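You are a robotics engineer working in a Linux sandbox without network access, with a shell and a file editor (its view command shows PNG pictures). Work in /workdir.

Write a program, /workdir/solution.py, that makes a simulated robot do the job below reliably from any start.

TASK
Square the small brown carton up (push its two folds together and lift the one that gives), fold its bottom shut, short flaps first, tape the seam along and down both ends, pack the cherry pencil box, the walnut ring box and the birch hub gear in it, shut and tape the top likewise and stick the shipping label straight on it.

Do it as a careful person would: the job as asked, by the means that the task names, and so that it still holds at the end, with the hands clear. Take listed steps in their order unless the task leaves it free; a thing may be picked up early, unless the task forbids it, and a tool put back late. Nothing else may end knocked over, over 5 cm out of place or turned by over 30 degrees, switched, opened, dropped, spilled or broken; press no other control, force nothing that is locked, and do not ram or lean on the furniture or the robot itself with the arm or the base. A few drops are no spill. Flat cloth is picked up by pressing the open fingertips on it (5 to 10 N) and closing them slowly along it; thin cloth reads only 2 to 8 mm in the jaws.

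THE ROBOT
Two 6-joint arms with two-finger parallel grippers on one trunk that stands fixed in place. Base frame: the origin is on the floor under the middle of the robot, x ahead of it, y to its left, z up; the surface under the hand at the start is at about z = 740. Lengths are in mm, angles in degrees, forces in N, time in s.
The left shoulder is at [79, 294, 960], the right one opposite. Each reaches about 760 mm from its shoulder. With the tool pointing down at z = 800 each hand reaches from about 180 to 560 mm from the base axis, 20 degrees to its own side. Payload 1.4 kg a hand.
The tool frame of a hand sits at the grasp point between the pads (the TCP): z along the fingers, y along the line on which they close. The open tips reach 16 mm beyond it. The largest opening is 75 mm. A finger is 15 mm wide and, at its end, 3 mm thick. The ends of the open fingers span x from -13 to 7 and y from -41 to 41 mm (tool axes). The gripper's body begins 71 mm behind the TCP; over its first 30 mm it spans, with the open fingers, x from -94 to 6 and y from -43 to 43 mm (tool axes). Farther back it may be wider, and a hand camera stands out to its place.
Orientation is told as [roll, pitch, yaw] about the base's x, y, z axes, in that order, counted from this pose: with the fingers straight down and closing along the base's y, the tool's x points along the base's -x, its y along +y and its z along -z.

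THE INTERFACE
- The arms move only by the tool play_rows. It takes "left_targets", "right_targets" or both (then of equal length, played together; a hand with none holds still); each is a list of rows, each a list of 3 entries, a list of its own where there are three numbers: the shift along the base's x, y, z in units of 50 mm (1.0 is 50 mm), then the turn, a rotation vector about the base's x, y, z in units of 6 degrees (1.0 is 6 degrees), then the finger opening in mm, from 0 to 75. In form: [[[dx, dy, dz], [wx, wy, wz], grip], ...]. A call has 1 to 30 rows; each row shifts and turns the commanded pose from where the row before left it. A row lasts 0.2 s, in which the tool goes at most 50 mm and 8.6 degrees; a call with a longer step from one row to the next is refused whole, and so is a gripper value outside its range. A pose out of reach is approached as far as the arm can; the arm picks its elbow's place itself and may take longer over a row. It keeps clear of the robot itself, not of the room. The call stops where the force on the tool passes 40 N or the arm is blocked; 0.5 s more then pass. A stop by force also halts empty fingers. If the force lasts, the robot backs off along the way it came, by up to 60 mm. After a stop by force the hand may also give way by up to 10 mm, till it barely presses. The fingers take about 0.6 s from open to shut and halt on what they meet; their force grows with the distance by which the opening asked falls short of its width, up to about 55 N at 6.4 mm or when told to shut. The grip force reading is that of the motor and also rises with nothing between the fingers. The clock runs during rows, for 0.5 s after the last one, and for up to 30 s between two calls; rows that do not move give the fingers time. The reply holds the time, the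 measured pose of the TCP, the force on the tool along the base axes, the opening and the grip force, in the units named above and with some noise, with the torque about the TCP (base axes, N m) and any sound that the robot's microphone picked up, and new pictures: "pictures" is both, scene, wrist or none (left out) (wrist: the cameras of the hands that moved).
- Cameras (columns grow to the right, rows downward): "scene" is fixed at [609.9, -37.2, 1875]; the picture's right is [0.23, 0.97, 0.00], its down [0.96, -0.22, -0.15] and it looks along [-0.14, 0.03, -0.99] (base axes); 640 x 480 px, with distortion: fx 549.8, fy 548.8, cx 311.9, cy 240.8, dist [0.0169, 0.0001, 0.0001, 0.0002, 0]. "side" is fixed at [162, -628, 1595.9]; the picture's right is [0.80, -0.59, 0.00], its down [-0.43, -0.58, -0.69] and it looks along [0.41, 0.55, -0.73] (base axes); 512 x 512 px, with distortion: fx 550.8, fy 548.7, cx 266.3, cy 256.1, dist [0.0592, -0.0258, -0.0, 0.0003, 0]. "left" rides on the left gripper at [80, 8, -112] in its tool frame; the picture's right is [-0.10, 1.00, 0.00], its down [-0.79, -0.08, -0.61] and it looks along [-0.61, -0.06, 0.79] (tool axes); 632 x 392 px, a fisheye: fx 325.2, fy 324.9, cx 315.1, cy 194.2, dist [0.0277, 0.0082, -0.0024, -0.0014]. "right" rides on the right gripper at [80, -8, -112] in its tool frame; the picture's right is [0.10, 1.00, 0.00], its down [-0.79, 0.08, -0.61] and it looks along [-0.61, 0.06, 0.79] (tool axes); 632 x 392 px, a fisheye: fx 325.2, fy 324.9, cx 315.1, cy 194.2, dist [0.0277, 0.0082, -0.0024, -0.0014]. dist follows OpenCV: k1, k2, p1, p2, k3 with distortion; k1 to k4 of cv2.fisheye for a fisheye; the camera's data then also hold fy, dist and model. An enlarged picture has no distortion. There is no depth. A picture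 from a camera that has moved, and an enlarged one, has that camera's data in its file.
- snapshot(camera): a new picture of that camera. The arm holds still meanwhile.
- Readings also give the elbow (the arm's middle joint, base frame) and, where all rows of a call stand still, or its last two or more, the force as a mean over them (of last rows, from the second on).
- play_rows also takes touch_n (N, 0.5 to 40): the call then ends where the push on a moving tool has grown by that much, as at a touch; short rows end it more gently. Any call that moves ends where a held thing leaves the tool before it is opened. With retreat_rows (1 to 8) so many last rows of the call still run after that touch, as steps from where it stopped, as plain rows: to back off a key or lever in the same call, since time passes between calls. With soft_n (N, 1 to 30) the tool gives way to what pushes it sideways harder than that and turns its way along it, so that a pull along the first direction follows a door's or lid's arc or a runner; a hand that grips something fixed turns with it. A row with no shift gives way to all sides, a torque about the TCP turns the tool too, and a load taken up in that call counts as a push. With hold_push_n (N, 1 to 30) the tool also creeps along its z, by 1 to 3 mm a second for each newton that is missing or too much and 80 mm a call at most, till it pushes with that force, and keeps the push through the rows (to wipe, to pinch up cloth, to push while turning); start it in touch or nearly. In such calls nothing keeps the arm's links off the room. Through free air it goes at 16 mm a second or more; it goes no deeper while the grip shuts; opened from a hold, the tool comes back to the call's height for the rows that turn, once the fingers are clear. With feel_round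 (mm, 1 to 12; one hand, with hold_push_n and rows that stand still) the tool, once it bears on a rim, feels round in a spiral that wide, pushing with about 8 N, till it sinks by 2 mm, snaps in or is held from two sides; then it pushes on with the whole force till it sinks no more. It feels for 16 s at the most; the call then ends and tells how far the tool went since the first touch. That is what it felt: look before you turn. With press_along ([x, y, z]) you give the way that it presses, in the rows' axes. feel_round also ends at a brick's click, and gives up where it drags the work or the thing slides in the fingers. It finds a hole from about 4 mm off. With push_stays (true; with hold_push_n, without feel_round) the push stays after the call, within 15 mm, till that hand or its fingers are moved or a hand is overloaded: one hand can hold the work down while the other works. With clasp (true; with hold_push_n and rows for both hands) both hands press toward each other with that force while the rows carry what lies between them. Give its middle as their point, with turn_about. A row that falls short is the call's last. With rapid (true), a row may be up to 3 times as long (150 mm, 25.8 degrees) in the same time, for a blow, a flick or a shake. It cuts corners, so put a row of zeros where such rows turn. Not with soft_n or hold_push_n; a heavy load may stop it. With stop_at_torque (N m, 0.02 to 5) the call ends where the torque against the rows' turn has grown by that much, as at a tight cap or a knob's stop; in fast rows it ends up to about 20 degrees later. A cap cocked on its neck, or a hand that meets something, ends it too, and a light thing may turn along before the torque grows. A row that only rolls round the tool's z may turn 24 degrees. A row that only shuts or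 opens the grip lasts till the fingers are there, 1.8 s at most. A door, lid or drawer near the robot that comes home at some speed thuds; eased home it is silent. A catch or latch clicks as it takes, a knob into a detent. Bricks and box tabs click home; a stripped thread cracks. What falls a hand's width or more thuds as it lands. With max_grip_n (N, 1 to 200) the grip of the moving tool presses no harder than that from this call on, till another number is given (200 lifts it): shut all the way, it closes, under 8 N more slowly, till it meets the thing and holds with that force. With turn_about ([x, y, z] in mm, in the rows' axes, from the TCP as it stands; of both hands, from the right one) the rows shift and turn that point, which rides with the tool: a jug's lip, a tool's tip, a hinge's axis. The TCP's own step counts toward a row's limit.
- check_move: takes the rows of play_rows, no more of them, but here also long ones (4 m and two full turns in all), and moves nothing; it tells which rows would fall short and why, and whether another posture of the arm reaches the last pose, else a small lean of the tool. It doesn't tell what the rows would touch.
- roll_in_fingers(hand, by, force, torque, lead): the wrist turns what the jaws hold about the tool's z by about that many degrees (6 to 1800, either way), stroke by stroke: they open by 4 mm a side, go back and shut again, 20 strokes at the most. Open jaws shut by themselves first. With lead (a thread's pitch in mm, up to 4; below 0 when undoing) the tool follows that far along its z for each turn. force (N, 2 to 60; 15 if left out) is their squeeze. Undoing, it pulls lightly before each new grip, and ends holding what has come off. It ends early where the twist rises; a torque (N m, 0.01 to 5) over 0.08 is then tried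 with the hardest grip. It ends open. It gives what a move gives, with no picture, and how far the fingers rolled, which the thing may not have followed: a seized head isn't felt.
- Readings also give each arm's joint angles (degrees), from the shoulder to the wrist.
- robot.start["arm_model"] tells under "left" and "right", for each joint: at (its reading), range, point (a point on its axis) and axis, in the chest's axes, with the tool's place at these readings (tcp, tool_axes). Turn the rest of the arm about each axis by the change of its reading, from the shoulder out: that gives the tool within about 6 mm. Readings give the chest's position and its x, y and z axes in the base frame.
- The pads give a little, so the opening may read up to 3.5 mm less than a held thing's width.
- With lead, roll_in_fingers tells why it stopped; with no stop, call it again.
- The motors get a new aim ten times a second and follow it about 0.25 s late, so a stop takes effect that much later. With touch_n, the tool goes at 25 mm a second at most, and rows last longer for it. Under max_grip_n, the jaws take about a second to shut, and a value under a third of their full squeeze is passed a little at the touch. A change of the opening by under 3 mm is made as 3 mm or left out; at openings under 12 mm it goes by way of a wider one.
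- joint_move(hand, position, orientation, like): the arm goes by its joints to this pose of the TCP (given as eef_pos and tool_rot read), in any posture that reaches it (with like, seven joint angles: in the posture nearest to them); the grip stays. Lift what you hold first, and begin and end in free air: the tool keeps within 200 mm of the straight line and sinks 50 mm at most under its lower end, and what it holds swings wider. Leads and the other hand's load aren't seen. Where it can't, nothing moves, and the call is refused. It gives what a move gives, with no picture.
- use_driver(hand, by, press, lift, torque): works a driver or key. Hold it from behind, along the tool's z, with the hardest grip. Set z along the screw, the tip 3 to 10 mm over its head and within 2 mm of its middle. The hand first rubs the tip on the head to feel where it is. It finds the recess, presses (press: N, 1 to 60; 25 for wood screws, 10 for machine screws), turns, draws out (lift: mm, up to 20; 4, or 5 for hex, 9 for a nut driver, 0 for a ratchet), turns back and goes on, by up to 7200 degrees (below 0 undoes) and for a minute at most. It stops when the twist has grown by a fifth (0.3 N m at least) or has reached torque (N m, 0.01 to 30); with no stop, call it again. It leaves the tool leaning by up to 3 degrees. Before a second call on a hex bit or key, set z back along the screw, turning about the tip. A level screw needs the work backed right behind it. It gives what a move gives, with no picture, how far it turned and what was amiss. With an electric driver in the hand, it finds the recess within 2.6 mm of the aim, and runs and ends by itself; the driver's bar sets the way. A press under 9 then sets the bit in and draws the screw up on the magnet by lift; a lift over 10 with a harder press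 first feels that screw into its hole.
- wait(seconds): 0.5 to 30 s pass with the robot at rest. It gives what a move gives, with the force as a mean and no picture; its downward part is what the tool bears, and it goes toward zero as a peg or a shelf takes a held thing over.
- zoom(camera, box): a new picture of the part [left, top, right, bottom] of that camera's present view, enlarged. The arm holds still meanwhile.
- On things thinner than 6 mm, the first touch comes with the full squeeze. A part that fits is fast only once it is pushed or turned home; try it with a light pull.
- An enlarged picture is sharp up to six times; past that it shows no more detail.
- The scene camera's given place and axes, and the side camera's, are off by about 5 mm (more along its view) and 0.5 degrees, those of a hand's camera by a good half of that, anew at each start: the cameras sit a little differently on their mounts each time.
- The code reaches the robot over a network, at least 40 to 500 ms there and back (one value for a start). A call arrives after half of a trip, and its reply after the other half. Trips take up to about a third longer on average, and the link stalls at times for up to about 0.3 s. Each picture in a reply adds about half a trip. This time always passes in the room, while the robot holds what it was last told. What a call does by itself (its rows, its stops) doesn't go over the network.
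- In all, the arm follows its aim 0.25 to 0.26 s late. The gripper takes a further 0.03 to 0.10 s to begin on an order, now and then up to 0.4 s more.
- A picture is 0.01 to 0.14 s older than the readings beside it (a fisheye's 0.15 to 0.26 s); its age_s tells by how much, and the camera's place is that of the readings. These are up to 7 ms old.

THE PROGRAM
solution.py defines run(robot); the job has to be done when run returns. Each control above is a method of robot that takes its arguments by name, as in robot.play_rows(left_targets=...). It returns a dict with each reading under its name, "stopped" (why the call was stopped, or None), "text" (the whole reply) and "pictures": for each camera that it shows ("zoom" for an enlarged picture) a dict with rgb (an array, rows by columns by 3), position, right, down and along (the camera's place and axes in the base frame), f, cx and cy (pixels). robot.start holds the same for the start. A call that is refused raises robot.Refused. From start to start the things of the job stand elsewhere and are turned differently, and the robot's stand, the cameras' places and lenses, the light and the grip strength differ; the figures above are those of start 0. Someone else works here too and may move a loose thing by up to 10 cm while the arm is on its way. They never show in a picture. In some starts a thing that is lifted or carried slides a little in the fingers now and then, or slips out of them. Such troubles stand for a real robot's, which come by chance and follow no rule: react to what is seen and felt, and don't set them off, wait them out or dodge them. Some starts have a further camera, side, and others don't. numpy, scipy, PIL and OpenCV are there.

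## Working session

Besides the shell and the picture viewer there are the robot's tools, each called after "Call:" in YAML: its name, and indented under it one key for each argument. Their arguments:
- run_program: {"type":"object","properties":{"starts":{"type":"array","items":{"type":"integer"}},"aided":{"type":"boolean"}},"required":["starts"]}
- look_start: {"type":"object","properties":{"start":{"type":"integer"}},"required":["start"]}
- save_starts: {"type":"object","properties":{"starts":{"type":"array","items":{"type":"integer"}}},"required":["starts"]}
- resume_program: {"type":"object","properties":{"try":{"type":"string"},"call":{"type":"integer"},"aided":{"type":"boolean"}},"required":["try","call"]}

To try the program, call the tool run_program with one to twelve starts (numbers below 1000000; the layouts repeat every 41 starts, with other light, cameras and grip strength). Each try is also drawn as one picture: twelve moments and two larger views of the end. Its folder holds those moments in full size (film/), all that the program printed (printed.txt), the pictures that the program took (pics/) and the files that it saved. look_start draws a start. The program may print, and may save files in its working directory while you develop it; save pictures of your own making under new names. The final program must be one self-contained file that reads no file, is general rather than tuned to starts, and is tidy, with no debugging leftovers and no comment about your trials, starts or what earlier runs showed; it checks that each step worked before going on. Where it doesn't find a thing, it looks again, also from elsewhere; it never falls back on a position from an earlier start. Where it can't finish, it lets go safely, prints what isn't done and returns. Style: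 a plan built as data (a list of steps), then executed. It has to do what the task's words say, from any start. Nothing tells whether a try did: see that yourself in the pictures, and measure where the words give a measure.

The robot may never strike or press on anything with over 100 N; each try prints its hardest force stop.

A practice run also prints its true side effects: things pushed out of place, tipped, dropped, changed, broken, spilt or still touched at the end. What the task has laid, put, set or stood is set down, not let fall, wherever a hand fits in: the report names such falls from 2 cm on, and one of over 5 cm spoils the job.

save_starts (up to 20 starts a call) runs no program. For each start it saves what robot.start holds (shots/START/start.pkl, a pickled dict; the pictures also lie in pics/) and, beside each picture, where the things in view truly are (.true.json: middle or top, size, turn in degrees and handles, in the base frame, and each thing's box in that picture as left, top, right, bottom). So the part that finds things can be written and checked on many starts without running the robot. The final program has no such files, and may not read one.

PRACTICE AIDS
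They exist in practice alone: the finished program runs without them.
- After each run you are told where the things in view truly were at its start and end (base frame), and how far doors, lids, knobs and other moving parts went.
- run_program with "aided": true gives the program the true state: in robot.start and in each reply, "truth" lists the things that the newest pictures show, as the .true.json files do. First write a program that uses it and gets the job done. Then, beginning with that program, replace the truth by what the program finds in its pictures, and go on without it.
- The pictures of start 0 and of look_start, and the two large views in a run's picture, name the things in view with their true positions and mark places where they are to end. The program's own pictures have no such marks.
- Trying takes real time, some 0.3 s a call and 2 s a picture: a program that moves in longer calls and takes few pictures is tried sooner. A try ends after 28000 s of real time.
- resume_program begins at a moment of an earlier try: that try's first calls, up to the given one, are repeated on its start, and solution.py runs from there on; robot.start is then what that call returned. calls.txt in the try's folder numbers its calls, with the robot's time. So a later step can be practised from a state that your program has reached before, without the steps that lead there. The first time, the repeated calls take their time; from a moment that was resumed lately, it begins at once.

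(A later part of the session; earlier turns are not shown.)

View /workdir/dev/t.png

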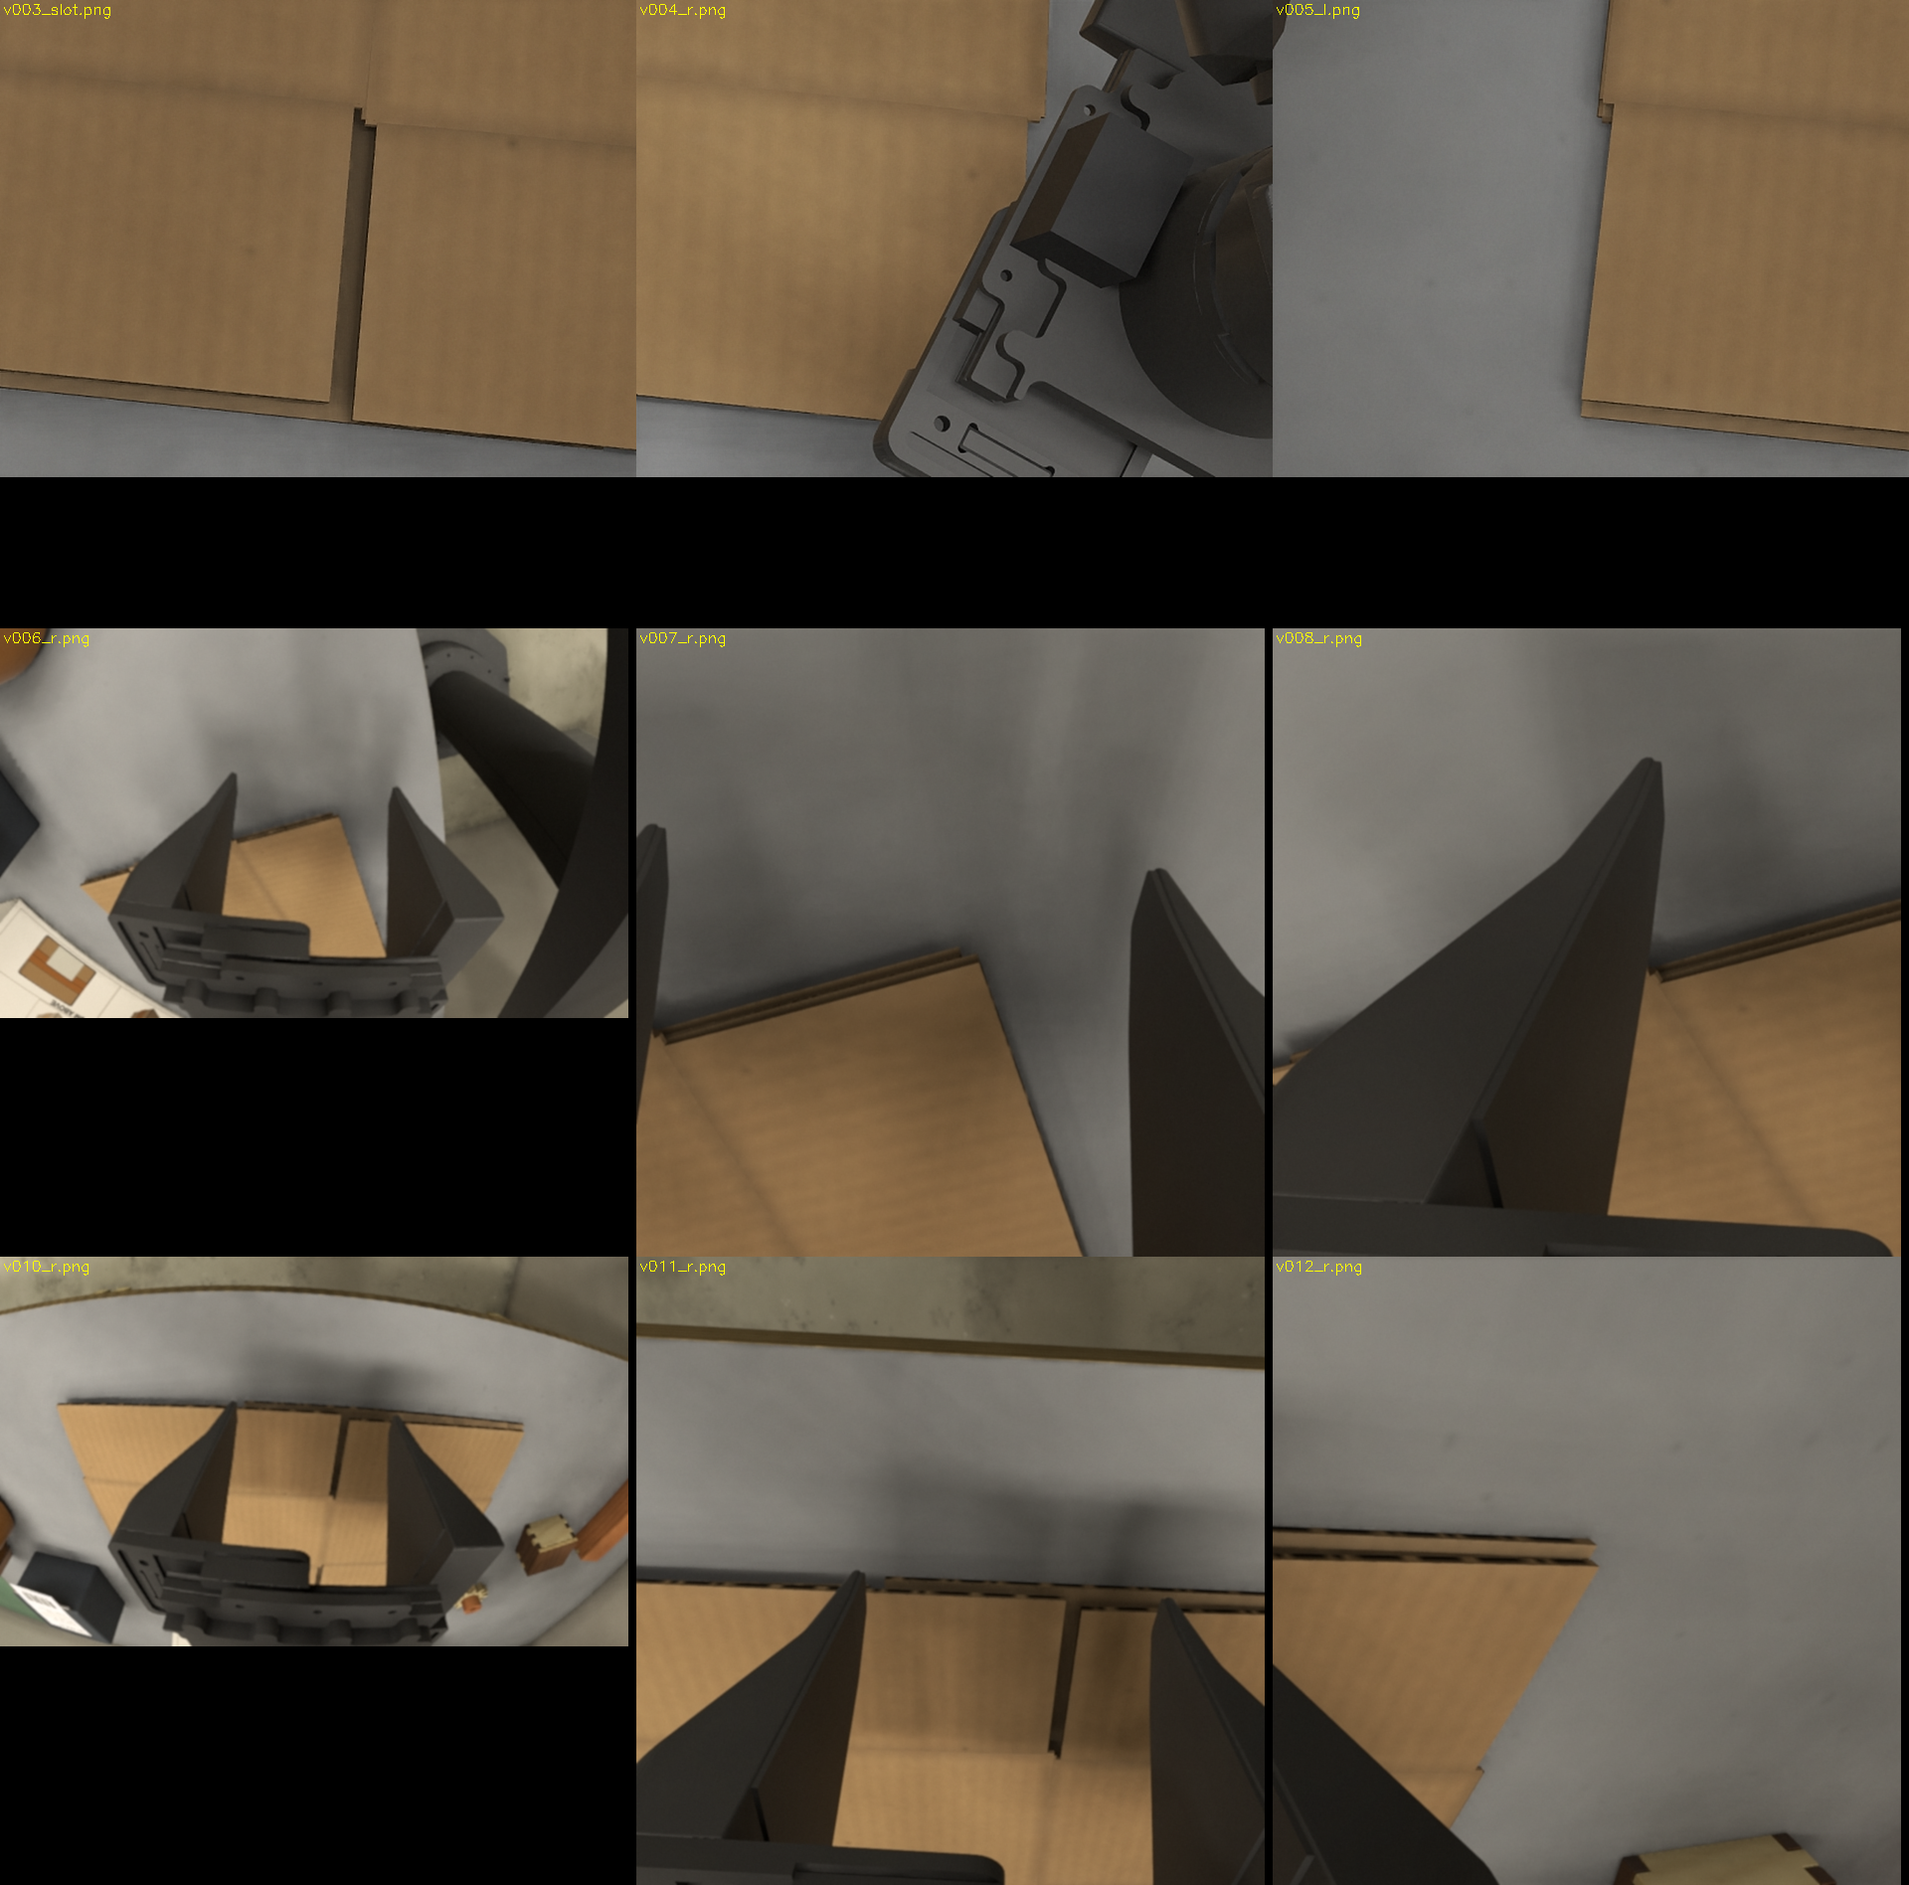

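```bash
cd /workdir && cat dev/lib1.py && cat dev/e.py && ls dev runs
```

```text
import numpy as np, cv2, time, json, pickle
from scipy.spatial.transform import Rotation as Rot
np.set_printoptions(precision=1, suppress=True, linewidth=200)
_log = open('log.txt', 'a') if __name__ == '<run_path>' else None
_print = print
def print(*a): _print(*a, file=_log, flush=True)
R0 = np.diag([-1.0, 1.0, -1.0])
def A(*x): return np.array(x, float)
def rpy(r, p, y): return Rot.from_euler('xyz', [r, p, y], degrees=True).as_matrix() @ R0
def to_rpy(R): return Rot.from_matrix(R @ R0).as_euler('xyz', degrees=True)
def rv(v): return Rot.from_rotvec(np.radians(v)).as_matrix()
def to_rv(R): return np.degrees(Rot.from_matrix(R).as_rotvec())
def Rz(a): return rv([0, 0, a])
def unit(v): v = np.asarray(v, float); return v / np.linalg.norm(v)
def zx(z, x):
    z = unit(z); x = np.asarray(x, float); x = unit(x - z * (x @ z)); return np.c_[x, np.cross(z, x), z]
def zy(z, y):
    z = unit(z); y = np.asarray(y, float); y = unit(y - z * (y @ z)); return np.c_[np.cross(y, z), y, z]
class Kin:
    """Six-joint chain from robot.start['arm_model'], in the base frame."""
    def __init__(s, m, chest):
        i = [0, 1, 3, 4, 5, 6]
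        s.at = np.array(m['at'])[i]; s.lim = np.array(m['range'])[i]
        s.pt = np.array(m['point'])[i] + chest; ax = np.array(m['axis'])[i]; s.ax = ax / np.linalg.norm(ax, axis=1)[:, None]
        s.p = np.array(m['tcp']) + chest; U, _, V = np.linalg.svd(np.array(m['tool_axes']).T); s.R = U @ V
        s.K = [np.cross(np.eye(3), a) for a in s.ax]; s.K2 = [k @ k for k in s.K]
    def chain(s, q):
        d = np.radians(np.asarray(q) - s.at); R = np.eye(3); t = np.zeros(3); P = np.empty((6, 3)); X = np.empty((6, 3))
        for j in range(6):
            P[j] = R @ s.pt[j] + t; X[j] = R @ s.ax[j]
            R = R @ (np.eye(3) + np.sin(d[j]) * s.K[j] + (1 - np.cos(d[j])) * s.K2[j]); t = P[j] - R @ s.pt[j]
        return R @ s.p + t, R @ s.R, P, X
    def fk(s, q): return s.chain(q)[:2]
    def jac(s, q):
        p, R, P, X = s.chain(q); return np.r_[np.cross(X, p - P).T, X.T]
    def ik(s, p, R, q, it=40, margin=0):
        q = np.array(q, float)
        for _ in range(it):
            c, C, P, X = s.chain(q); M = R @ C.T
            w = A(M[2, 1] - M[1, 2], M[0, 2] - M[2, 0], M[1, 0] - M[0, 1]) / 2; sn = np.linalg.norm(w)
            if sn > 1e-9: w = w / sn * np.arctan2(sn, (np.trace(M) - 1) / 2)
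            e = np.r_[p - c, 200 * w]
            if e @ e < 1e-3: break
            J = np.r_[np.cross(X, c - P).T, 200 * X.T]
            d = np.degrees(np.linalg.solve(J.T @ J + 30 * np.eye(6), J.T @ e))
            d *= min(1, 20 / (np.abs(d).max() + 1e-9))
            q2 = np.clip(q + d, s.lim[:, 0] + margin, s.lim[:, 1] - margin)
            if np.abs(q2 - q).max() < 1e-3: break
            q = q2
        return q, np.linalg.norm(e)

BAND = A(0.37, 1.5, 0.95, 1.1, 0.95, 0.7)
BIAS = A(0, 0, -0.4, 0, 0, 0)
KP = A(80, 80, 80, 10, 10, 10)
TIP = A(-3, 0, 16)
HANDS = ('left', 'right')
class Bot:
    def __init__(s, robot, resume=None):
        s.r = robot; s.last = robot.start; s.rd = dict(robot.start); s.n = 0
        s.F = {h: np.zeros(3) for h in HANDS}; s.at = {h: TIP for h in HANDS}; s.load = {h: None for h in HANDS}
        if resume:
            st = pickle.load(open('/workdir/runs/' + resume[0] + '/states.pkl', 'rb'))
            s.__dict__.update(st[0]); s.__dict__.update(pickle.loads(st[resume[1]])); s.states = {k: v for k, v in st.items() if k <= resume[1]}
            s.K = {h: Kin(s.model[h], s.chest) for h in HANDS}
            return
        s.cams = {k: robot.start['pictures'][k] for k in ('scene', 'side') if k in robot.start['pictures']}
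        s.K = {h: Kin(robot.start['arm_model'][h], np.array(robot.start['chest position'])) for h in HANDS}
        s.cmd = {h: s.pose(h) for h in HANDS}; s.des = dict(s.cmd); s.q = {h: s.qm(h) for h in HANDS}
        s.comp = {h: np.zeros(6) for h in HANDS}; s.mem = {}
        s.grip = {h: min(75, s.rd[h + '_width']) for h in HANDS}
        s.states = {0: dict(cams=s.cams, model=robot.start['arm_model'], chest=np.array(robot.start['chest position']))}
    def keep(s):
        s.states[s.n] = pickle.dumps({k: getattr(s, k) for k in ('n', 'cmd', 'des', 'q', 'comp', 'grip', 'rd', 'mem', 'F', 'at', 'load')})
        pickle.dump(s.states, open('states.pkl', 'wb'))
    def qm(s, h): return np.array(s.rd[h + '_joint angles'])[[0, 1, 3, 4, 5, 6]]
    def pose(s, h): return np.array(s.rd[h + '_eef_pos'], float), rpy(*s.rd[h + '_tool_rot'])
    def took(s, r):
        s.last = r; s.n += 1
        for k, v in r.items():
            if k not in ('pictures', 'truth'): s.rd[k] = v
        return r
    def show(s, tag='', hands=HANDS, full=False):
        t = f"[{s.n}] {tag} t={s.rd.get('clock')}"
        for h in hands:
            p, R = s.pose(h); c, C = s.des[h]
            t += f"\n    {h[0]} tip={p+R@TIP} e={p-c} er={to_rv(R@C.T)} F={s.rd[h+'_contact_force']} w={s.rd[h+'_width']} g={s.rd[h+'_grip_force']}" + (f" q={np.round(s.qm(h)).astype(int)} eq={s.qm(h)-s.q[h]}" if full else '')
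        print(t)
    def play(s, paths, pictures='none', comp=1.0, F=None, ramp=None, **kw):
        n = max(len(v) for v in paths.values()); seq = {}
        for h, path in paths.items():
            q, c = s.q[h], s.comp[h]; seq[h] = []
            F0 = s.F[h]; F1 = F.get(h, F0) if F else F0
            for k, (p, R, g, *f) in enumerate(list(path) + [path[-1]] * (n - len(path))):
                f = f[0] if f else F0 + (F1 - F0) * min(1, (k + 1) / (ramp or n)); s.F[h] = f
                q2, e = s.K[h].ik(p, R, q, margin=1)
                if e > 3: print('   IK short', h, round(e), q2)
                c = np.clip(c + 8 * (q2 - q), -BAND * comp, BAND * comp); q = q2
                w = np.r_[f, np.cross(R @ s.at[h], f)]
                if s.load[h] is not None: G = A(0, 0, s.load[h][0]); w = w + np.r_[G, np.cross(R @ s.load[h][1], G)]
                ff = np.degrees(s.K[h].jac(q).T @ w / 1000 / KP)
                seq[h].append((*s.K[h].fk(q + c + BIAS + ff), g))
            s.q[h], s.comp[h], s.des[h] = q, c, path[-1][:2]
        rows = {h: [] for h in paths}; cur = {h: s.cmd[h] for h in paths}; ends = []
        for k in range(n):
            st = {h: (seq[h][k][0] - cur[h][0], to_rv(seq[h][k][1] @ cur[h][1].T)) for h in paths}
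            m = max(1, int(np.ceil(max(max(np.linalg.norm(a) / 49, np.linalg.norm(w) / 8.5) for a, w in st.values()))))
            for h in paths:
                rows[h] += [[list(map(float, st[h][0] / 50 / m)), list(map(float, st[h][1] / 6 / m)), float(seq[h][k][2])]] * m
                cur[h] = seq[h][k][:2]
        n = len(next(iter(rows.values())))
        for h in paths: s.cmd[h] = cur[h]; s.grip[h] = seq[h][-1][2]
        for a in range(0, n, 30):
            r = s.took(s.r.play_rows(pictures=pictures if a + 30 >= n else 'none', **{h + '_targets': rows[h][a:a + 30] for h in paths}, **kw))
            if r['stopped']:
                print('STOPPED', r['stopped'])
                for h in paths: s.sync(h)
                break
        if 'sound' in r['text'] or 'heard' in r['text']: print([l for l in r['text'].splitlines() if 'sound' in l or 'heard' in l])
        s.keep()
        return r
    def sync(s, h):
        s.cmd[h] = s.des[h] = s.pose(h); s.q[h] = s.qm(h); s.comp[h] = np.zeros(6); s.F[h] = np.zeros(3)
    def line(s, h, p=None, R=None, g=None, off=None, n=None, v=30, w=6, start=None):
        """p is where the tool point off (default: TCP) goes"""
        off = np.zeros(3) if off is None else off
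        p0, Q0 = (start or s.des[h])[:2]; p0 = p0 + Q0 @ off
        p = p0 if p is None else np.asarray(p, float); R = Q0 if R is None else R
        g = s.grip[h] if g is None else g
        d = to_rv(R @ Q0.T)
        n = n or max(1, int(np.ceil(max(np.linalg.norm(p - p0) / v, np.linalg.norm(d) / w))))
        return [(p0 + (p - p0) * t - rv(d * t) @ Q0 @ off, rv(d * t) @ Q0, g) for t in np.arange(1, n + 1) / n]
    def via(s, h, *pts, **kw):
        path = []
        for a in pts: path += s.line(h, *a, start=path[-1] if path else None, **kw)
        return path
    def go(s, h, p=None, R=None, g=None, off=None, n=None, v=30, w=6, **kw):
        return s.play({h: s.line(h, p, R, g, off, n, v, w)}, **kw)
    def go2(s, l, r, v=30, w=6, off=None, **kw):
        n = max(len(s.line('left', *l, v=v, w=w, off=off)), len(s.line('right', *r, v=v, w=w, off=off)))
        return s.play({'left': s.line('left', *l, n=n, off=off), 'right': s.line('right', *r, n=n, off=off)}, **kw)
    def hold(s, hands=HANDS, n=2, **kw): return s.play({h: s.line(h, n=n) for h in hands}, **kw)
    def here(s, h):
        s.des[h] = s.K[h].fk(s.qm(h)); s.q[h] = s.qm(h)
    def tip(s, h): p, R = s.pose(h); return p + R @ TIP
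    def dtip(s, h): p, R = s.des[h]; return p + R @ TIP
    def snap(s, cam, name=None):
        r = s.took(s.r.snapshot(camera=cam)); p = r['pictures'][cam]
        if name: s.save(name, p, r)
        s.keep()
        return p
    def zoom(s, cam, box, name=None):
        r = s.took(s.r.zoom(camera=cam, box=[int(b) for b in box])); p = r['pictures']['zoom']
        if name: s.save(name, p, r)
        s.keep()
        return p
    def save(s, name, p, r):
        cv2.imwrite(f'v{s.n:03d}_{name}.png', p['rgb'][:, :, ::-1])
        pickle.dump(dict(cam={k: v for k, v in p.items() if k != 'rgb'}, truth=r.get('truth'), rd={k:v for k,v in s.rd.items() if k!='text'}), open(f'v{s.n:03d}_{name}.pkl', 'wb'))
    def look(s, cam, P, size, name):
        c = s.cams[cam]; u = project(c, np.asarray(P, float)[None])[0]
        h, w = c['rgb'].shape[:2]
        k = size / 2 * c['f'] / np.linalg.norm(P - c['position']); kx = k * w / h
        return s.zoom(cam, [max(0, u[0] - kx), max(0, u[1] - k), min(w, u[0] + kx), min(h, u[1] + k)], name)
    def truth(s):
        t = s.last.get('truth') or []
        if isinstance(t, dict): t = t['things']
        return {x['name'].replace('small brown carton ', ''): x for x in t}
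    def carton(s):
        T = s.truth(); o = ''
        if 'small brown carton' in T:
            x = T['small brown carton']; o += f"C {x['centre']} yaw {x['yaw']} tilt {x['tilt']} "
        o += ' '.join(f"{''.join(w[0] for w in k.split())}={x['now']:.0f}" for k, x in sorted(T.items(), key=lambda kv: kv[0].split()[1:]+kv[0].split()[:1]) if 'now' in x)
        print('   ', o)
def project(c, P):
    d = P - c['position']; x, y, z = d @ c['right'], d @ c['down'], d @ c['along']
    if c.get('model') == 'fisheye':
        r = np.hypot(x, y) + 1e-9; t = np.arctan2(r, z); k = c['dist']
        s = t * (1 + k[0] * t**2 + k[1] * t**4 + k[2] * t**6 + k[3] * t**8) / r; a, b = x * s, y * s
    else:
        a, b = x / z, y / z
        if 'dist' in c:
            k1, k2, p1, p2, k3 = c['dist']; r2 = a * a + b * b; s = 1 + k1 * r2 + k2 * r2**2 + k3 * r2**3
            a, b = a * s + 2 * p1 * a * b + p2 * (r2 + 2 * a * a), b * s + p1 * (r2 + 2 * b * b) + 2 * p2 * a * b
    return np.stack([c['cx'] + c['f'] * a, c['cy'] + c.get('fy', c['f']) * b], -1)
def run(robot):
    b = Bot(robot, ('008_start22', 1)); C = A(445,52,740); U = A(0,-1,0); V = A(1,0,0); Z = A(0,0,1); O=0*Z
    def P(u,v,z): return C + u*U + v*V + z*Z
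    b.go2((P(-150,0,150),rpy(0,0,0),75), (P(300,-120,50),rpy(0,0,70),75), off=TIP)
    b.look('scene', P(39,-85,10), 120, 'slot')
    b.look('scene', P(250,-85,10), 120, 'r')
    b.look('scene', P(-100,-85,10), 120, 'l')
    b.cams['right']=b.snap('right','r')
    b.look('right', P(257,-120,8), 80, 'r')
    b.look('right', P(260,-45,8), 80, 'r')
    b.go('right', P(60,-150,60),rpy(0,0,0), off=TIP)
    b.cams['right']=b.snap('right','r')
    b.look('right', P(70,-126,8), 120, 'r')
    b.look('right', P(-100,-126,8), 80, 'r')
dev:
L.py
e.py
kin.py
last.sh
lib0.py
lib1.py
m0.png
m1.png
mk.sh
mont.py
rect.py
t.png

runs:
003_start0
004_start38
005_start0
006_start0
007_start22
008_start22
009_start22
010_start22
011_start22
012_start22
013_start22
```

View /workdir/start0/pics/000_scene.png

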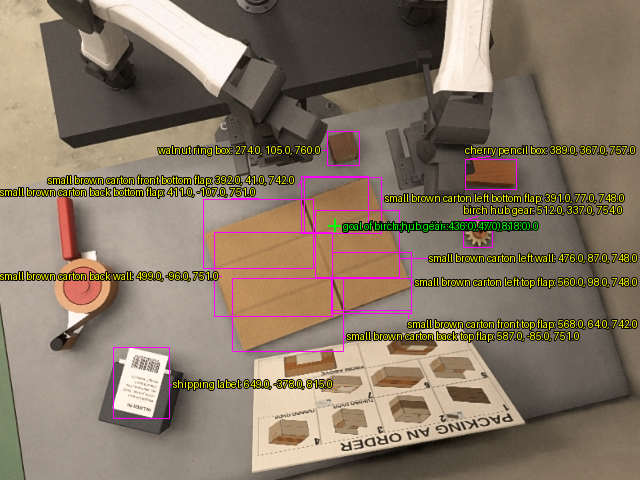

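```bash
cd /workdir && ls runs/010_start22 runs/011_start22 runs/012_start22 runs/006_start0 runs/005_start0 runs/003_start0; cat runs/010_start22/log.txt | tail -60; cat dev/last.sh dev/mk.sh dev/mont.py
```

```text
runs/003_start0:
calls.txt
film
film.png
pics
printed.txt
solution.py
z_a.png
z_b.png
z_c.png
z_d.png
z_e.png
z_f.png

runs/005_start0:
calls.txt
film
film.png
pics
printed.txt
solution.py
v012_hand.pkl
v012_hand.png
v013_hand.pkl
v013_hand.png
v015_hand.pkl
v015_hand.png
v016_hand.pkl
v016_hand.png
v017_closed.pkl
v017_closed.png
v019_gun.pkl
v019_gun.png
v021_gun.pkl
v021_gun.png
v023_gun.pkl
v023_gun.png
v024_gun.pkl
v024_gun.png

runs/006_start0:
calls.txt
film
film.png
log.pkl
pics
printed.txt
solution.py

runs/010_start22:
calls.txt
film
film.png
log.txt
pics
printed.txt
solution.py
states.pkl
v012_in.pkl
v012_in.png

runs/011_start22:
calls.txt
film
film.png
log.txt
pics
printed.txt
solution.py
states.pkl
v013_in.pkl
v013_in.png
v015_in.pkl
v015_in.png
v017_in.pkl
v017_in.png

runs/012_start22:
calls.txt
film
film.png
log.txt
pics
printed.txt
solution.py
states.pkl
v007_in.pkl
v007_in.png
v010_in.pkl
v010_in.png
v013_in.pkl
v013_in.png
v016_in.pkl
v016_in.png
[7] in t=12.1
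    l tip=[447.5 161.9 741.8] e=[2.4 0.2 4.5] er=[-1.6 -0.   0.6] F=[4.7, 3.5, -0.3] w=0.0 g=40.9
    r tip=[ 442.  -222.3  741. ] e=[-2.9  0.5 -3.2] er=[ 1.   0.6 -0. ] F=[4.8, -1.6, -2.0] w=0.0 g=40.3
[8] in t=13.6
    l tip=[447.5 161.6 741.7] e=[ 2.4 -0.1  4.4] er=[-1.5  0.1  0.6] F=[5.2, 2.9, -0.4] w=0.0 g=40.9
    r tip=[ 443.4 -202.5  742.5] e=[-1.5  0.3 -1.7] er=[0.8 0.2 0.1] F=[5.1, -1.8, -1.9] w=0.0 g=40.9
[9] F 10 t=15.2
    l tip=[447.8 157.8 742.1] e=[-0.  -3.7  0.5] er=[-0.3 -0.1  0.1] F=[5.4, 11.1, 1.4] w=0.0 g=41.3
    r tip=[ 443.3 -198.4  744.2] e=[-0.2  4.1  1.7] er=[ 0.8  0.1 -0. ] F=[2.5, -11.0, 0.1] w=0.0 g=40.1
[10] F 20 t=16.8
    l tip=[447.7 154.4 742.9] e=[-0.2 -7.   1.2] er=[-0.7 -0.2  0.1] F=[2.5, 19.8, 0.8] w=0.0 g=41.5
    r tip=[ 443.8 -195.6  745.2] e=[0.3 6.8 2.6] er=[ 1.3  0.  -0. ] F=[4.6, -20.8, -0.4] w=0.0 g=40.0
[11] F 28 t=18.3
    l tip=[448.5 151.4 743.8] e=[ 0.6 -9.9  2.1] er=[-1.  -0.4  0.1] F=[2.5, 25.2, -0.2] w=0.0 g=41.5
    r tip=[ 443.8 -192.7  746.3] e=[0.2 9.6 3.6] er=[ 1.7  0.  -0.1] F=[2.6, -27.4, -1.6] w=0.0 g=39.4
    C [445.0, 56.0, 742.0] yaw -91.0 tilt 0 bbf=0 lbf=0 rbf=-0 btf=0 ftf=0 ltf=0 rtf=-0 bw=178 lw=2 rw=2
#!/bin/bash
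# print the newest run's output and build a montage of its saved pictures
cd /workdir; rm -f dev/t.png; d=$(ls -d runs/* | sort | tail -1); echo $d; cut -c1-260 $d/log.txt | tail -${3:-80}
ls $d/v*.png >/dev/null 2>&1 && python3 dev/mont.py dev/t.png ${1:-3} ${2:-1.0} $d/v*.png
#!/bin/bash
# usage: mk.sh lib... exp
cd /workdir; cat "$@" > solution.py; python3 -m py_compile solution.py
import sys,cv2,numpy as np
def mont(files,cols,out,scale=1.0,labels=None):
    ims=[cv2.imread(f) if isinstance(f,str) else f for f in files]
    h=max(i.shape[0] for i in ims if i is not None);w=max(i.shape[1] for i in ims if i is not None)
    rows=(len(ims)+cols-1)//cols
    W,H=int(w*scale),int(h*scale)
    M=np.zeros((H*rows,W*cols,3),np.uint8)
    for k,i in enumerate(ims):
        if i is None: continue
        j=cv2.resize(i,(int(i.shape[1]*scale),int(i.shape[0]*scale)),interpolation=cv2.INTER_AREA)
        lab=labels[k] if labels else (files[k].split('/')[-1] if isinstance(files[k],str) else str(k))
        cv2.putText(j,str(lab),(3,14),0,0.5,(0,255,255),1)
        M[k//cols*H:k//cols*H+j.shape[0],k%cols*W:k%cols*W+j.shape[1]]=j
    cv2.imwrite(out,M)
if __name__=='__main__':
    mont(sys.argv[4:],int(sys.argv[2]),sys.argv[1],float(sys.argv[3]))
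```

```bash
cd /workdir && cat shots/22/pics/*scene*.true.json | head -150
```

```text
{"time_s": 0.0, "things": [{"name": "small brown carton", "centre": [445.0, 52.0, 742.0], "size": [220.0, 101.0, 4.0], "yaw": -90.0, "tilt": 0, "foot_top_z": [740.0, 743.0]}, {"name": "cherry pencil box", "centre": [417.0, 385.0, 757.0], "size": [150.0, 48.0, 34.0], "yaw": -13.0, "tilt": 0, "foot_top_z": [740.0, 774.0], "box": [160, 207, 211, 284]}, {"name": "small brown carton inside", "top": [400.0, 52.0, 818.0], "size": [208.0, 138.0], "yaw": -90.0}, {"name": "walnut ring box", "centre": [461.0, 268.0, 760.0], "size": [52.0, 52.0, 40.0], "yaw": 17.0, "tilt": 0, "foot_top_z": [740.0, 780.0], "box": [229, 214, 260, 247]}, {"name": "birch hub gear", "centre": [591.0, 228.0, 754.0], "size": [55.0, 55.0, 28.0], "yaw": -50.0, "tilt": 0, "foot_top_z": [740.0, 768.0], "box": [259, 162, 285, 188]}, {"name": "shipping label", "centre": [590.0, -333.0, 815.0], "size": [76.0, 114.0, 0.0], "yaw": -90.0, "tilt": 0, "foot_top_z": [814.0, 816.0], "box": [529, 162, 569, 220]}, {"name": "small brown carton back bottom flap", "centre": [356.0, -98.0, 751.0], "handles": [[326.0, -133.0, 751.0]], "moves": "turns", "axis": [0.0, -1.0, 0.0], "pivot": [394.0, -98.0, 751.0], "now": 0.0, "shut_open": [90.0, 0.0], "box": [363, 275, 415, 318]}, {"name": "small brown carton right bottom flap", "centre": [360.0, -133.0, 744.0], "handles": [[330.0, -109.0, 744.0]], "moves": "turns", "axis": [0.0, 1.0, -0.03], "pivot": [398.0, -133.0, 744.0], "now": -0.0, "shut_open": [90.0, 0.0]}, {"name": "small brown carton front bottom flap", "centre": [356.0, 52.0, 742.0], "handles": [[326.0, 88.0, 742.0]], "moves": "turns", "axis": [0.0, 1.0, 0.0], "pivot": [394.0, 52.0, 742.0], "now": 0.0, "shut_open": [90.0, 0.0], "box":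 [290, 275, 394, 316]}, {"name": "small brown carton back wall", "centre": [445.0, -98.0, 751.0], "moves": "turns", "axis": [-1.0, 0.0, 0.0], "pivot": [445.0, -208.0, 749.0], "now": 178.0, "shut_open": [90.0, 0.0], "box": [364, 227, 475, 278]}, {"name": "small brown carton left bottom flap", "centre": [360.0, 87.0, 748.0], "handles": [[330.0, 63.0, 749.0]], "moves": "turns", "axis": [0.0, -1.0, 0.03], "pivot": [398.0, 87.0, 748.0], "now": 0.0, "shut_open": [90.0, 0.0], "box": [290, 266, 363, 310]}, {"name": "small brown carton right wall", "centre": [445.0, -133.0, 744.0], "moves": "turns", "axis": [-1.0, 0.0, 0.0], "pivot": [445.0, -58.0, 743.0], "now": 2.0, "shut_open": [90.0, 0.0]}, {"name": "small brown carton left wall", "centre": [445.0, 87.0, 748.0], "moves": "turns", "axis": [-1.0, 0.0, 0.0], "pivot": [445.0, 12.0, 749.0], "now": 2.0, "shut_open": [90.0, 0.0], "box": [292, 222, 368, 273]}, {"name": "small brown carton back top flap", "centre": [534.0, -98.0, 751.0], "handles": [[564.0, -98.0, 751.0]], "moves": "turns", "axis": [0.0, 1.0, 0.0], "pivot": [496.0, -98.0, 751.0], "now": 0.0, "shut_open": [90.0, 0.0], "box": [370, 193, 475, 237]}, {"name": "small brown carton right top flap", "centre": [530.0, -133.0, 744.0], "handles": [[560.0, -133.0, 744.0]], "moves": "turns", "axis": [0.0, -1.0, 0.03], "pivot": [492.0, -133.0, 744.0], "now": -0.0, "shut_open": [90.0, 0.0]}, {"name": "small brown carton front top flap", "centre": [534.0, 52.0, 742.0], "handles": [[564.0, 52.0, 742.0]], "moves": "turns", "axis": [0.0, -1.0, 0.0], "pivot": [496.0, 52.0, 742.0], "now": 0.0, "shut_open": [90.0, 0.0], "box": [303, 187, 373, 228]}]}
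```

```bash
cd /workdir && tail -32 runs/010_start22/solution.py; echo ------; tail -22 runs/011_start22/solution.py; cat runs/011_start22/log.txt; echo -----; tail -22 runs/012_start22/solution.py; python3 dev/mont.py dev/t.png 3 1.0 runs/003_start0/z_*.png
```

```text
    def truth(s):
        t = s.last.get('truth') or []
        if isinstance(t, dict): t = t['things']
        return {x['name'].replace('small brown carton ', ''): x for x in t}
    def carton(s):
        T = s.truth(); o = ''
        if 'small brown carton' in T:
            x = T['small brown carton']; o += f"C {x['centre']} yaw {x['yaw']} tilt {x['tilt']} "
        o += ' '.join(f"{''.join(w[0] for w in k.split())}={x['now']:.0f}" for k, x in sorted(T.items(), key=lambda kv: kv[0].split()[1:]+kv[0].split()[:1]) if 'now' in x)
        print('   ', o)
def project(c, P):
    d = P - c['position']; x, y, z = d @ c['right'], d @ c['down'], d @ c['along']
    if c.get('model') == 'fisheye':
        r = np.hypot(x, y) + 1e-9; t = np.arctan2(r, z); k = c['dist']
        s = t * (1 + k[0] * t**2 + k[1] * t**4 + k[2] * t**6 + k[3] * t**8) / r; a, b = x * s, y * s
    else:
        a, b = x / z, y / z
        if 'dist' in c:
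            k1, k2, p1, p2, k3 = c['dist']; r2 = a * a + b * b; s = 1 + k1 * r2 + k2 * r2**2 + k3 * r2**3
            a, b = a * s + 2 * p1 * a * b + p2 * (r2 + 2 * a * a), b * s + p1 * (r2 + 2 * b * b) + 2 * p2 * a * b
    return np.stack([c['cx'] + c['f'] * a, c['cy'] + c.get('fy', c['f']) * b], -1)
def run(robot):
    b = Bot(robot, ('008_start22', 6)); C = A(445,52,740); U = A(0,-1,0); V = A(1,0,0); Z = A(0,0,1)
    def P(u,v,z): return C + u*U + v*V + z*Z
    def see(n): b.look('scene', P(50,0,60), 450, n); b.carton()
    b.go2((P(-110,0,-3),), (P(275,0,4),), off=TIP, v=5); b.show('in')
    b.go('right', P(255,0,4), off=TIP, v=5); b.show('in')
    for h in HANDS: b.here(h)
    for f in (10,20,28,35):
        b.hold(n=4, F={'left': f*U-3*Z, 'right': -f*U+0.06*f*Z}); b.show(f'F {f}')
        if np.linalg.norm(b.tip('left')-b.tip('right'))<345: break
    see('in')
------
            x = T['small brown carton']; o += f"C {x['centre']} yaw {x['yaw']} tilt {x['tilt']} "
        o += ' '.join(f"{''.join(w[0] for w in k.split())}={x['now']:.0f}" for k, x in sorted(T.items(), key=lambda kv: kv[0].split()[1:]+kv[0].split()[:1]) if 'now' in x)
        print('   ', o)
def project(c, P):
    d = P - c['position']; x, y, z = d @ c['right'], d @ c['down'], d @ c['along']
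    if c.get('model') == 'fisheye':
        r = np.hypot(x, y) + 1e-9; t = np.arctan2(r, z); k = c['dist']
        s = t * (1 + k[0] * t**2 + k[1] * t**4 + k[2] * t**6 + k[3] * t**8) / r; a, b = x * s, y * s
    else:
        a, b = x / z, y / z
        if 'dist' in c:
            k1, k2, p1, p2, k3 = c['dist']; r2 = a * a + b * b; s = 1 + k1 * r2 + k2 * r2**2 + k3 * r2**3
            a, b = a * s + 2 * p1 * a * b + p2 * (r2 + 2 * a * a), b * s + p1 * (r2 + 2 * b * b) + 2 * p2 * a * b
    return np.stack([c['cx'] + c['f'] * a, c['cy'] + c.get('fy', c['f']) * b], -1)
def run(robot):
    b = Bot(robot, ('010_start22', 11)); C = A(445,52,740); U = A(0,-1,0); V = A(1,0,0); Z = A(0,0,1)
    def P(u,v,z): return C + u*U + v*V + z*Z
    def see(n): b.look('scene', P(50,0,60), 450, n); b.carton()
    def gap(): return np.linalg.norm(b.tip('left')-b.tip('right'))
    for f,up in ((28,4),(28,8),(34,8),(38,8)):
        b.hold(n=4, F={'left': f*U-3*Z, 'right': -f*U+up*Z}); b.show(f'F {f} gap {gap()}'); see('in')
        if gap()<325: break
[12] F 28 gap 344.11352220584524 t=19.9
    l tip=[448.9 151.6 743.8] e=[ 1.  -9.7  2.1] er=[-1.1 -0.5 -0. ] F=[0.6, 26.4, -0.2] w=0.0 g=41.5
    r tip=[ 444.6 -192.5  748.3] e=[1.  9.8 5.6] er=[ 1.9 -0.2 -0.2] F=[1.8, -28.7, -3.4] w=0.0 g=39.8
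    C [446.0, 56.0, 742.0] yaw -90.0 tilt 0 bbf=0 lbf=0 rbf=-0 btf=0 ftf=0 ltf=0 rtf=-0 bw=177 lw=3 rw=3
[14] F 28 gap 341.09569284520546 t=21.9
    l tip=[449.7 153.5 743.8] e=[ 1.7 -7.8  2.1] er=[-1.  -0.6  0.2] F=[1.4, 28.5, 0.6] w=0.0 g=41.2
    r tip=[ 446.3 -186.   776.7] e=[ 2.5 15.4 33. ] er=[ 6.7 -0.2 -1.1] F=[-1.7, -31.3, 3.5] w=0.0 g=40.7
    C [448.0, 90.0, 757.0] yaw -91.0 tilt 8 bbf=0 fbf=0 lbf=0 rbf=0 ftf=0 ltf=-0 rtf=0 bw=174 lw=6 rw=6
[16] F 34 gap 147.6593042580189 t=24.0
    l tip=[413.9  55.9 804.4] e=[ -31.5 -101.5   57.9] er=[-23.    4.9  -7.1] F=[1.8, 1.4, -1.1] w=0.0 g=41.2
    r tip=[420.5 -82.4 855.5] e=[-21.2 115.2 106. ] er=[31.7  6.4  3.8] F=[-0.2, -0.6, 0.2] w=0.0 g=40.2
    C [438.0, 124.0, 742.0] yaw -93.0 tilt 0 bbf=0 fbf=-0 lbf=-0 rbf=-0 ftf=-0 ltf=-0 rtf=-0 bw=177 lw=3 rw=3
-----
        r = np.hypot(x, y) + 1e-9; t = np.arctan2(r, z); k = c['dist']
        s = t * (1 + k[0] * t**2 + k[1] * t**4 + k[2] * t**6 + k[3] * t**8) / r; a, b = x * s, y * s
    else:
        a, b = x / z, y / z
        if 'dist' in c:
            k1, k2, p1, p2, k3 = c['dist']; r2 = a * a + b * b; s = 1 + k1 * r2 + k2 * r2**2 + k3 * r2**3
            a, b = a * s + 2 * p1 * a * b + p2 * (r2 + 2 * a * a), b * s + p1 * (r2 + 2 * b * b) + 2 * p2 * a * b
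    return np.stack([c['cx'] + c['f'] * a, c['cy'] + c.get('fy', c['f']) * b], -1)
def run(robot):
    b = Bot(robot, ('008_start22', 1)); C = A(445,52,740); U = A(0,-1,0); V = A(1,0,0); Z = A(0,0,1); O=0*Z
    def P(u,v,z): return C + u*U + v*V + z*Z
    def see(n): b.look('scene', P(50,0,60), 450, n); b.carton()
    def gap(): return np.linalg.norm(b.tip('left')-b.tip('right'))
    b.go2((P(-122,0,15),rpy(-20,0,0)), (P(275,0,15),rpy(20,0,0)), off=TIP)
    b.go2((P(-122,0,-5),), (P(275,0,-8),), off=TIP, v=8); b.show('table')
    b.here('left'); zr=b.tip('right')[2]-740
    b.go2((None,), (P(240,0,zr+2),), off=TIP, v=8, F={'left':-18*Z+6*U}); b.show('touch')
    for f in (12,18,24,30):
        b.go('right', P(240,0,zr+2), off=TIP, n=4, F={'right': -f*U}); b.show(f'F {f}')
        g0=gap()
        b.go('right', P(240,0,zr+20), off=TIP, n=4); b.show(f'lift {gap()-g0}'); see('in')
        if gap()<g0-15: break
```

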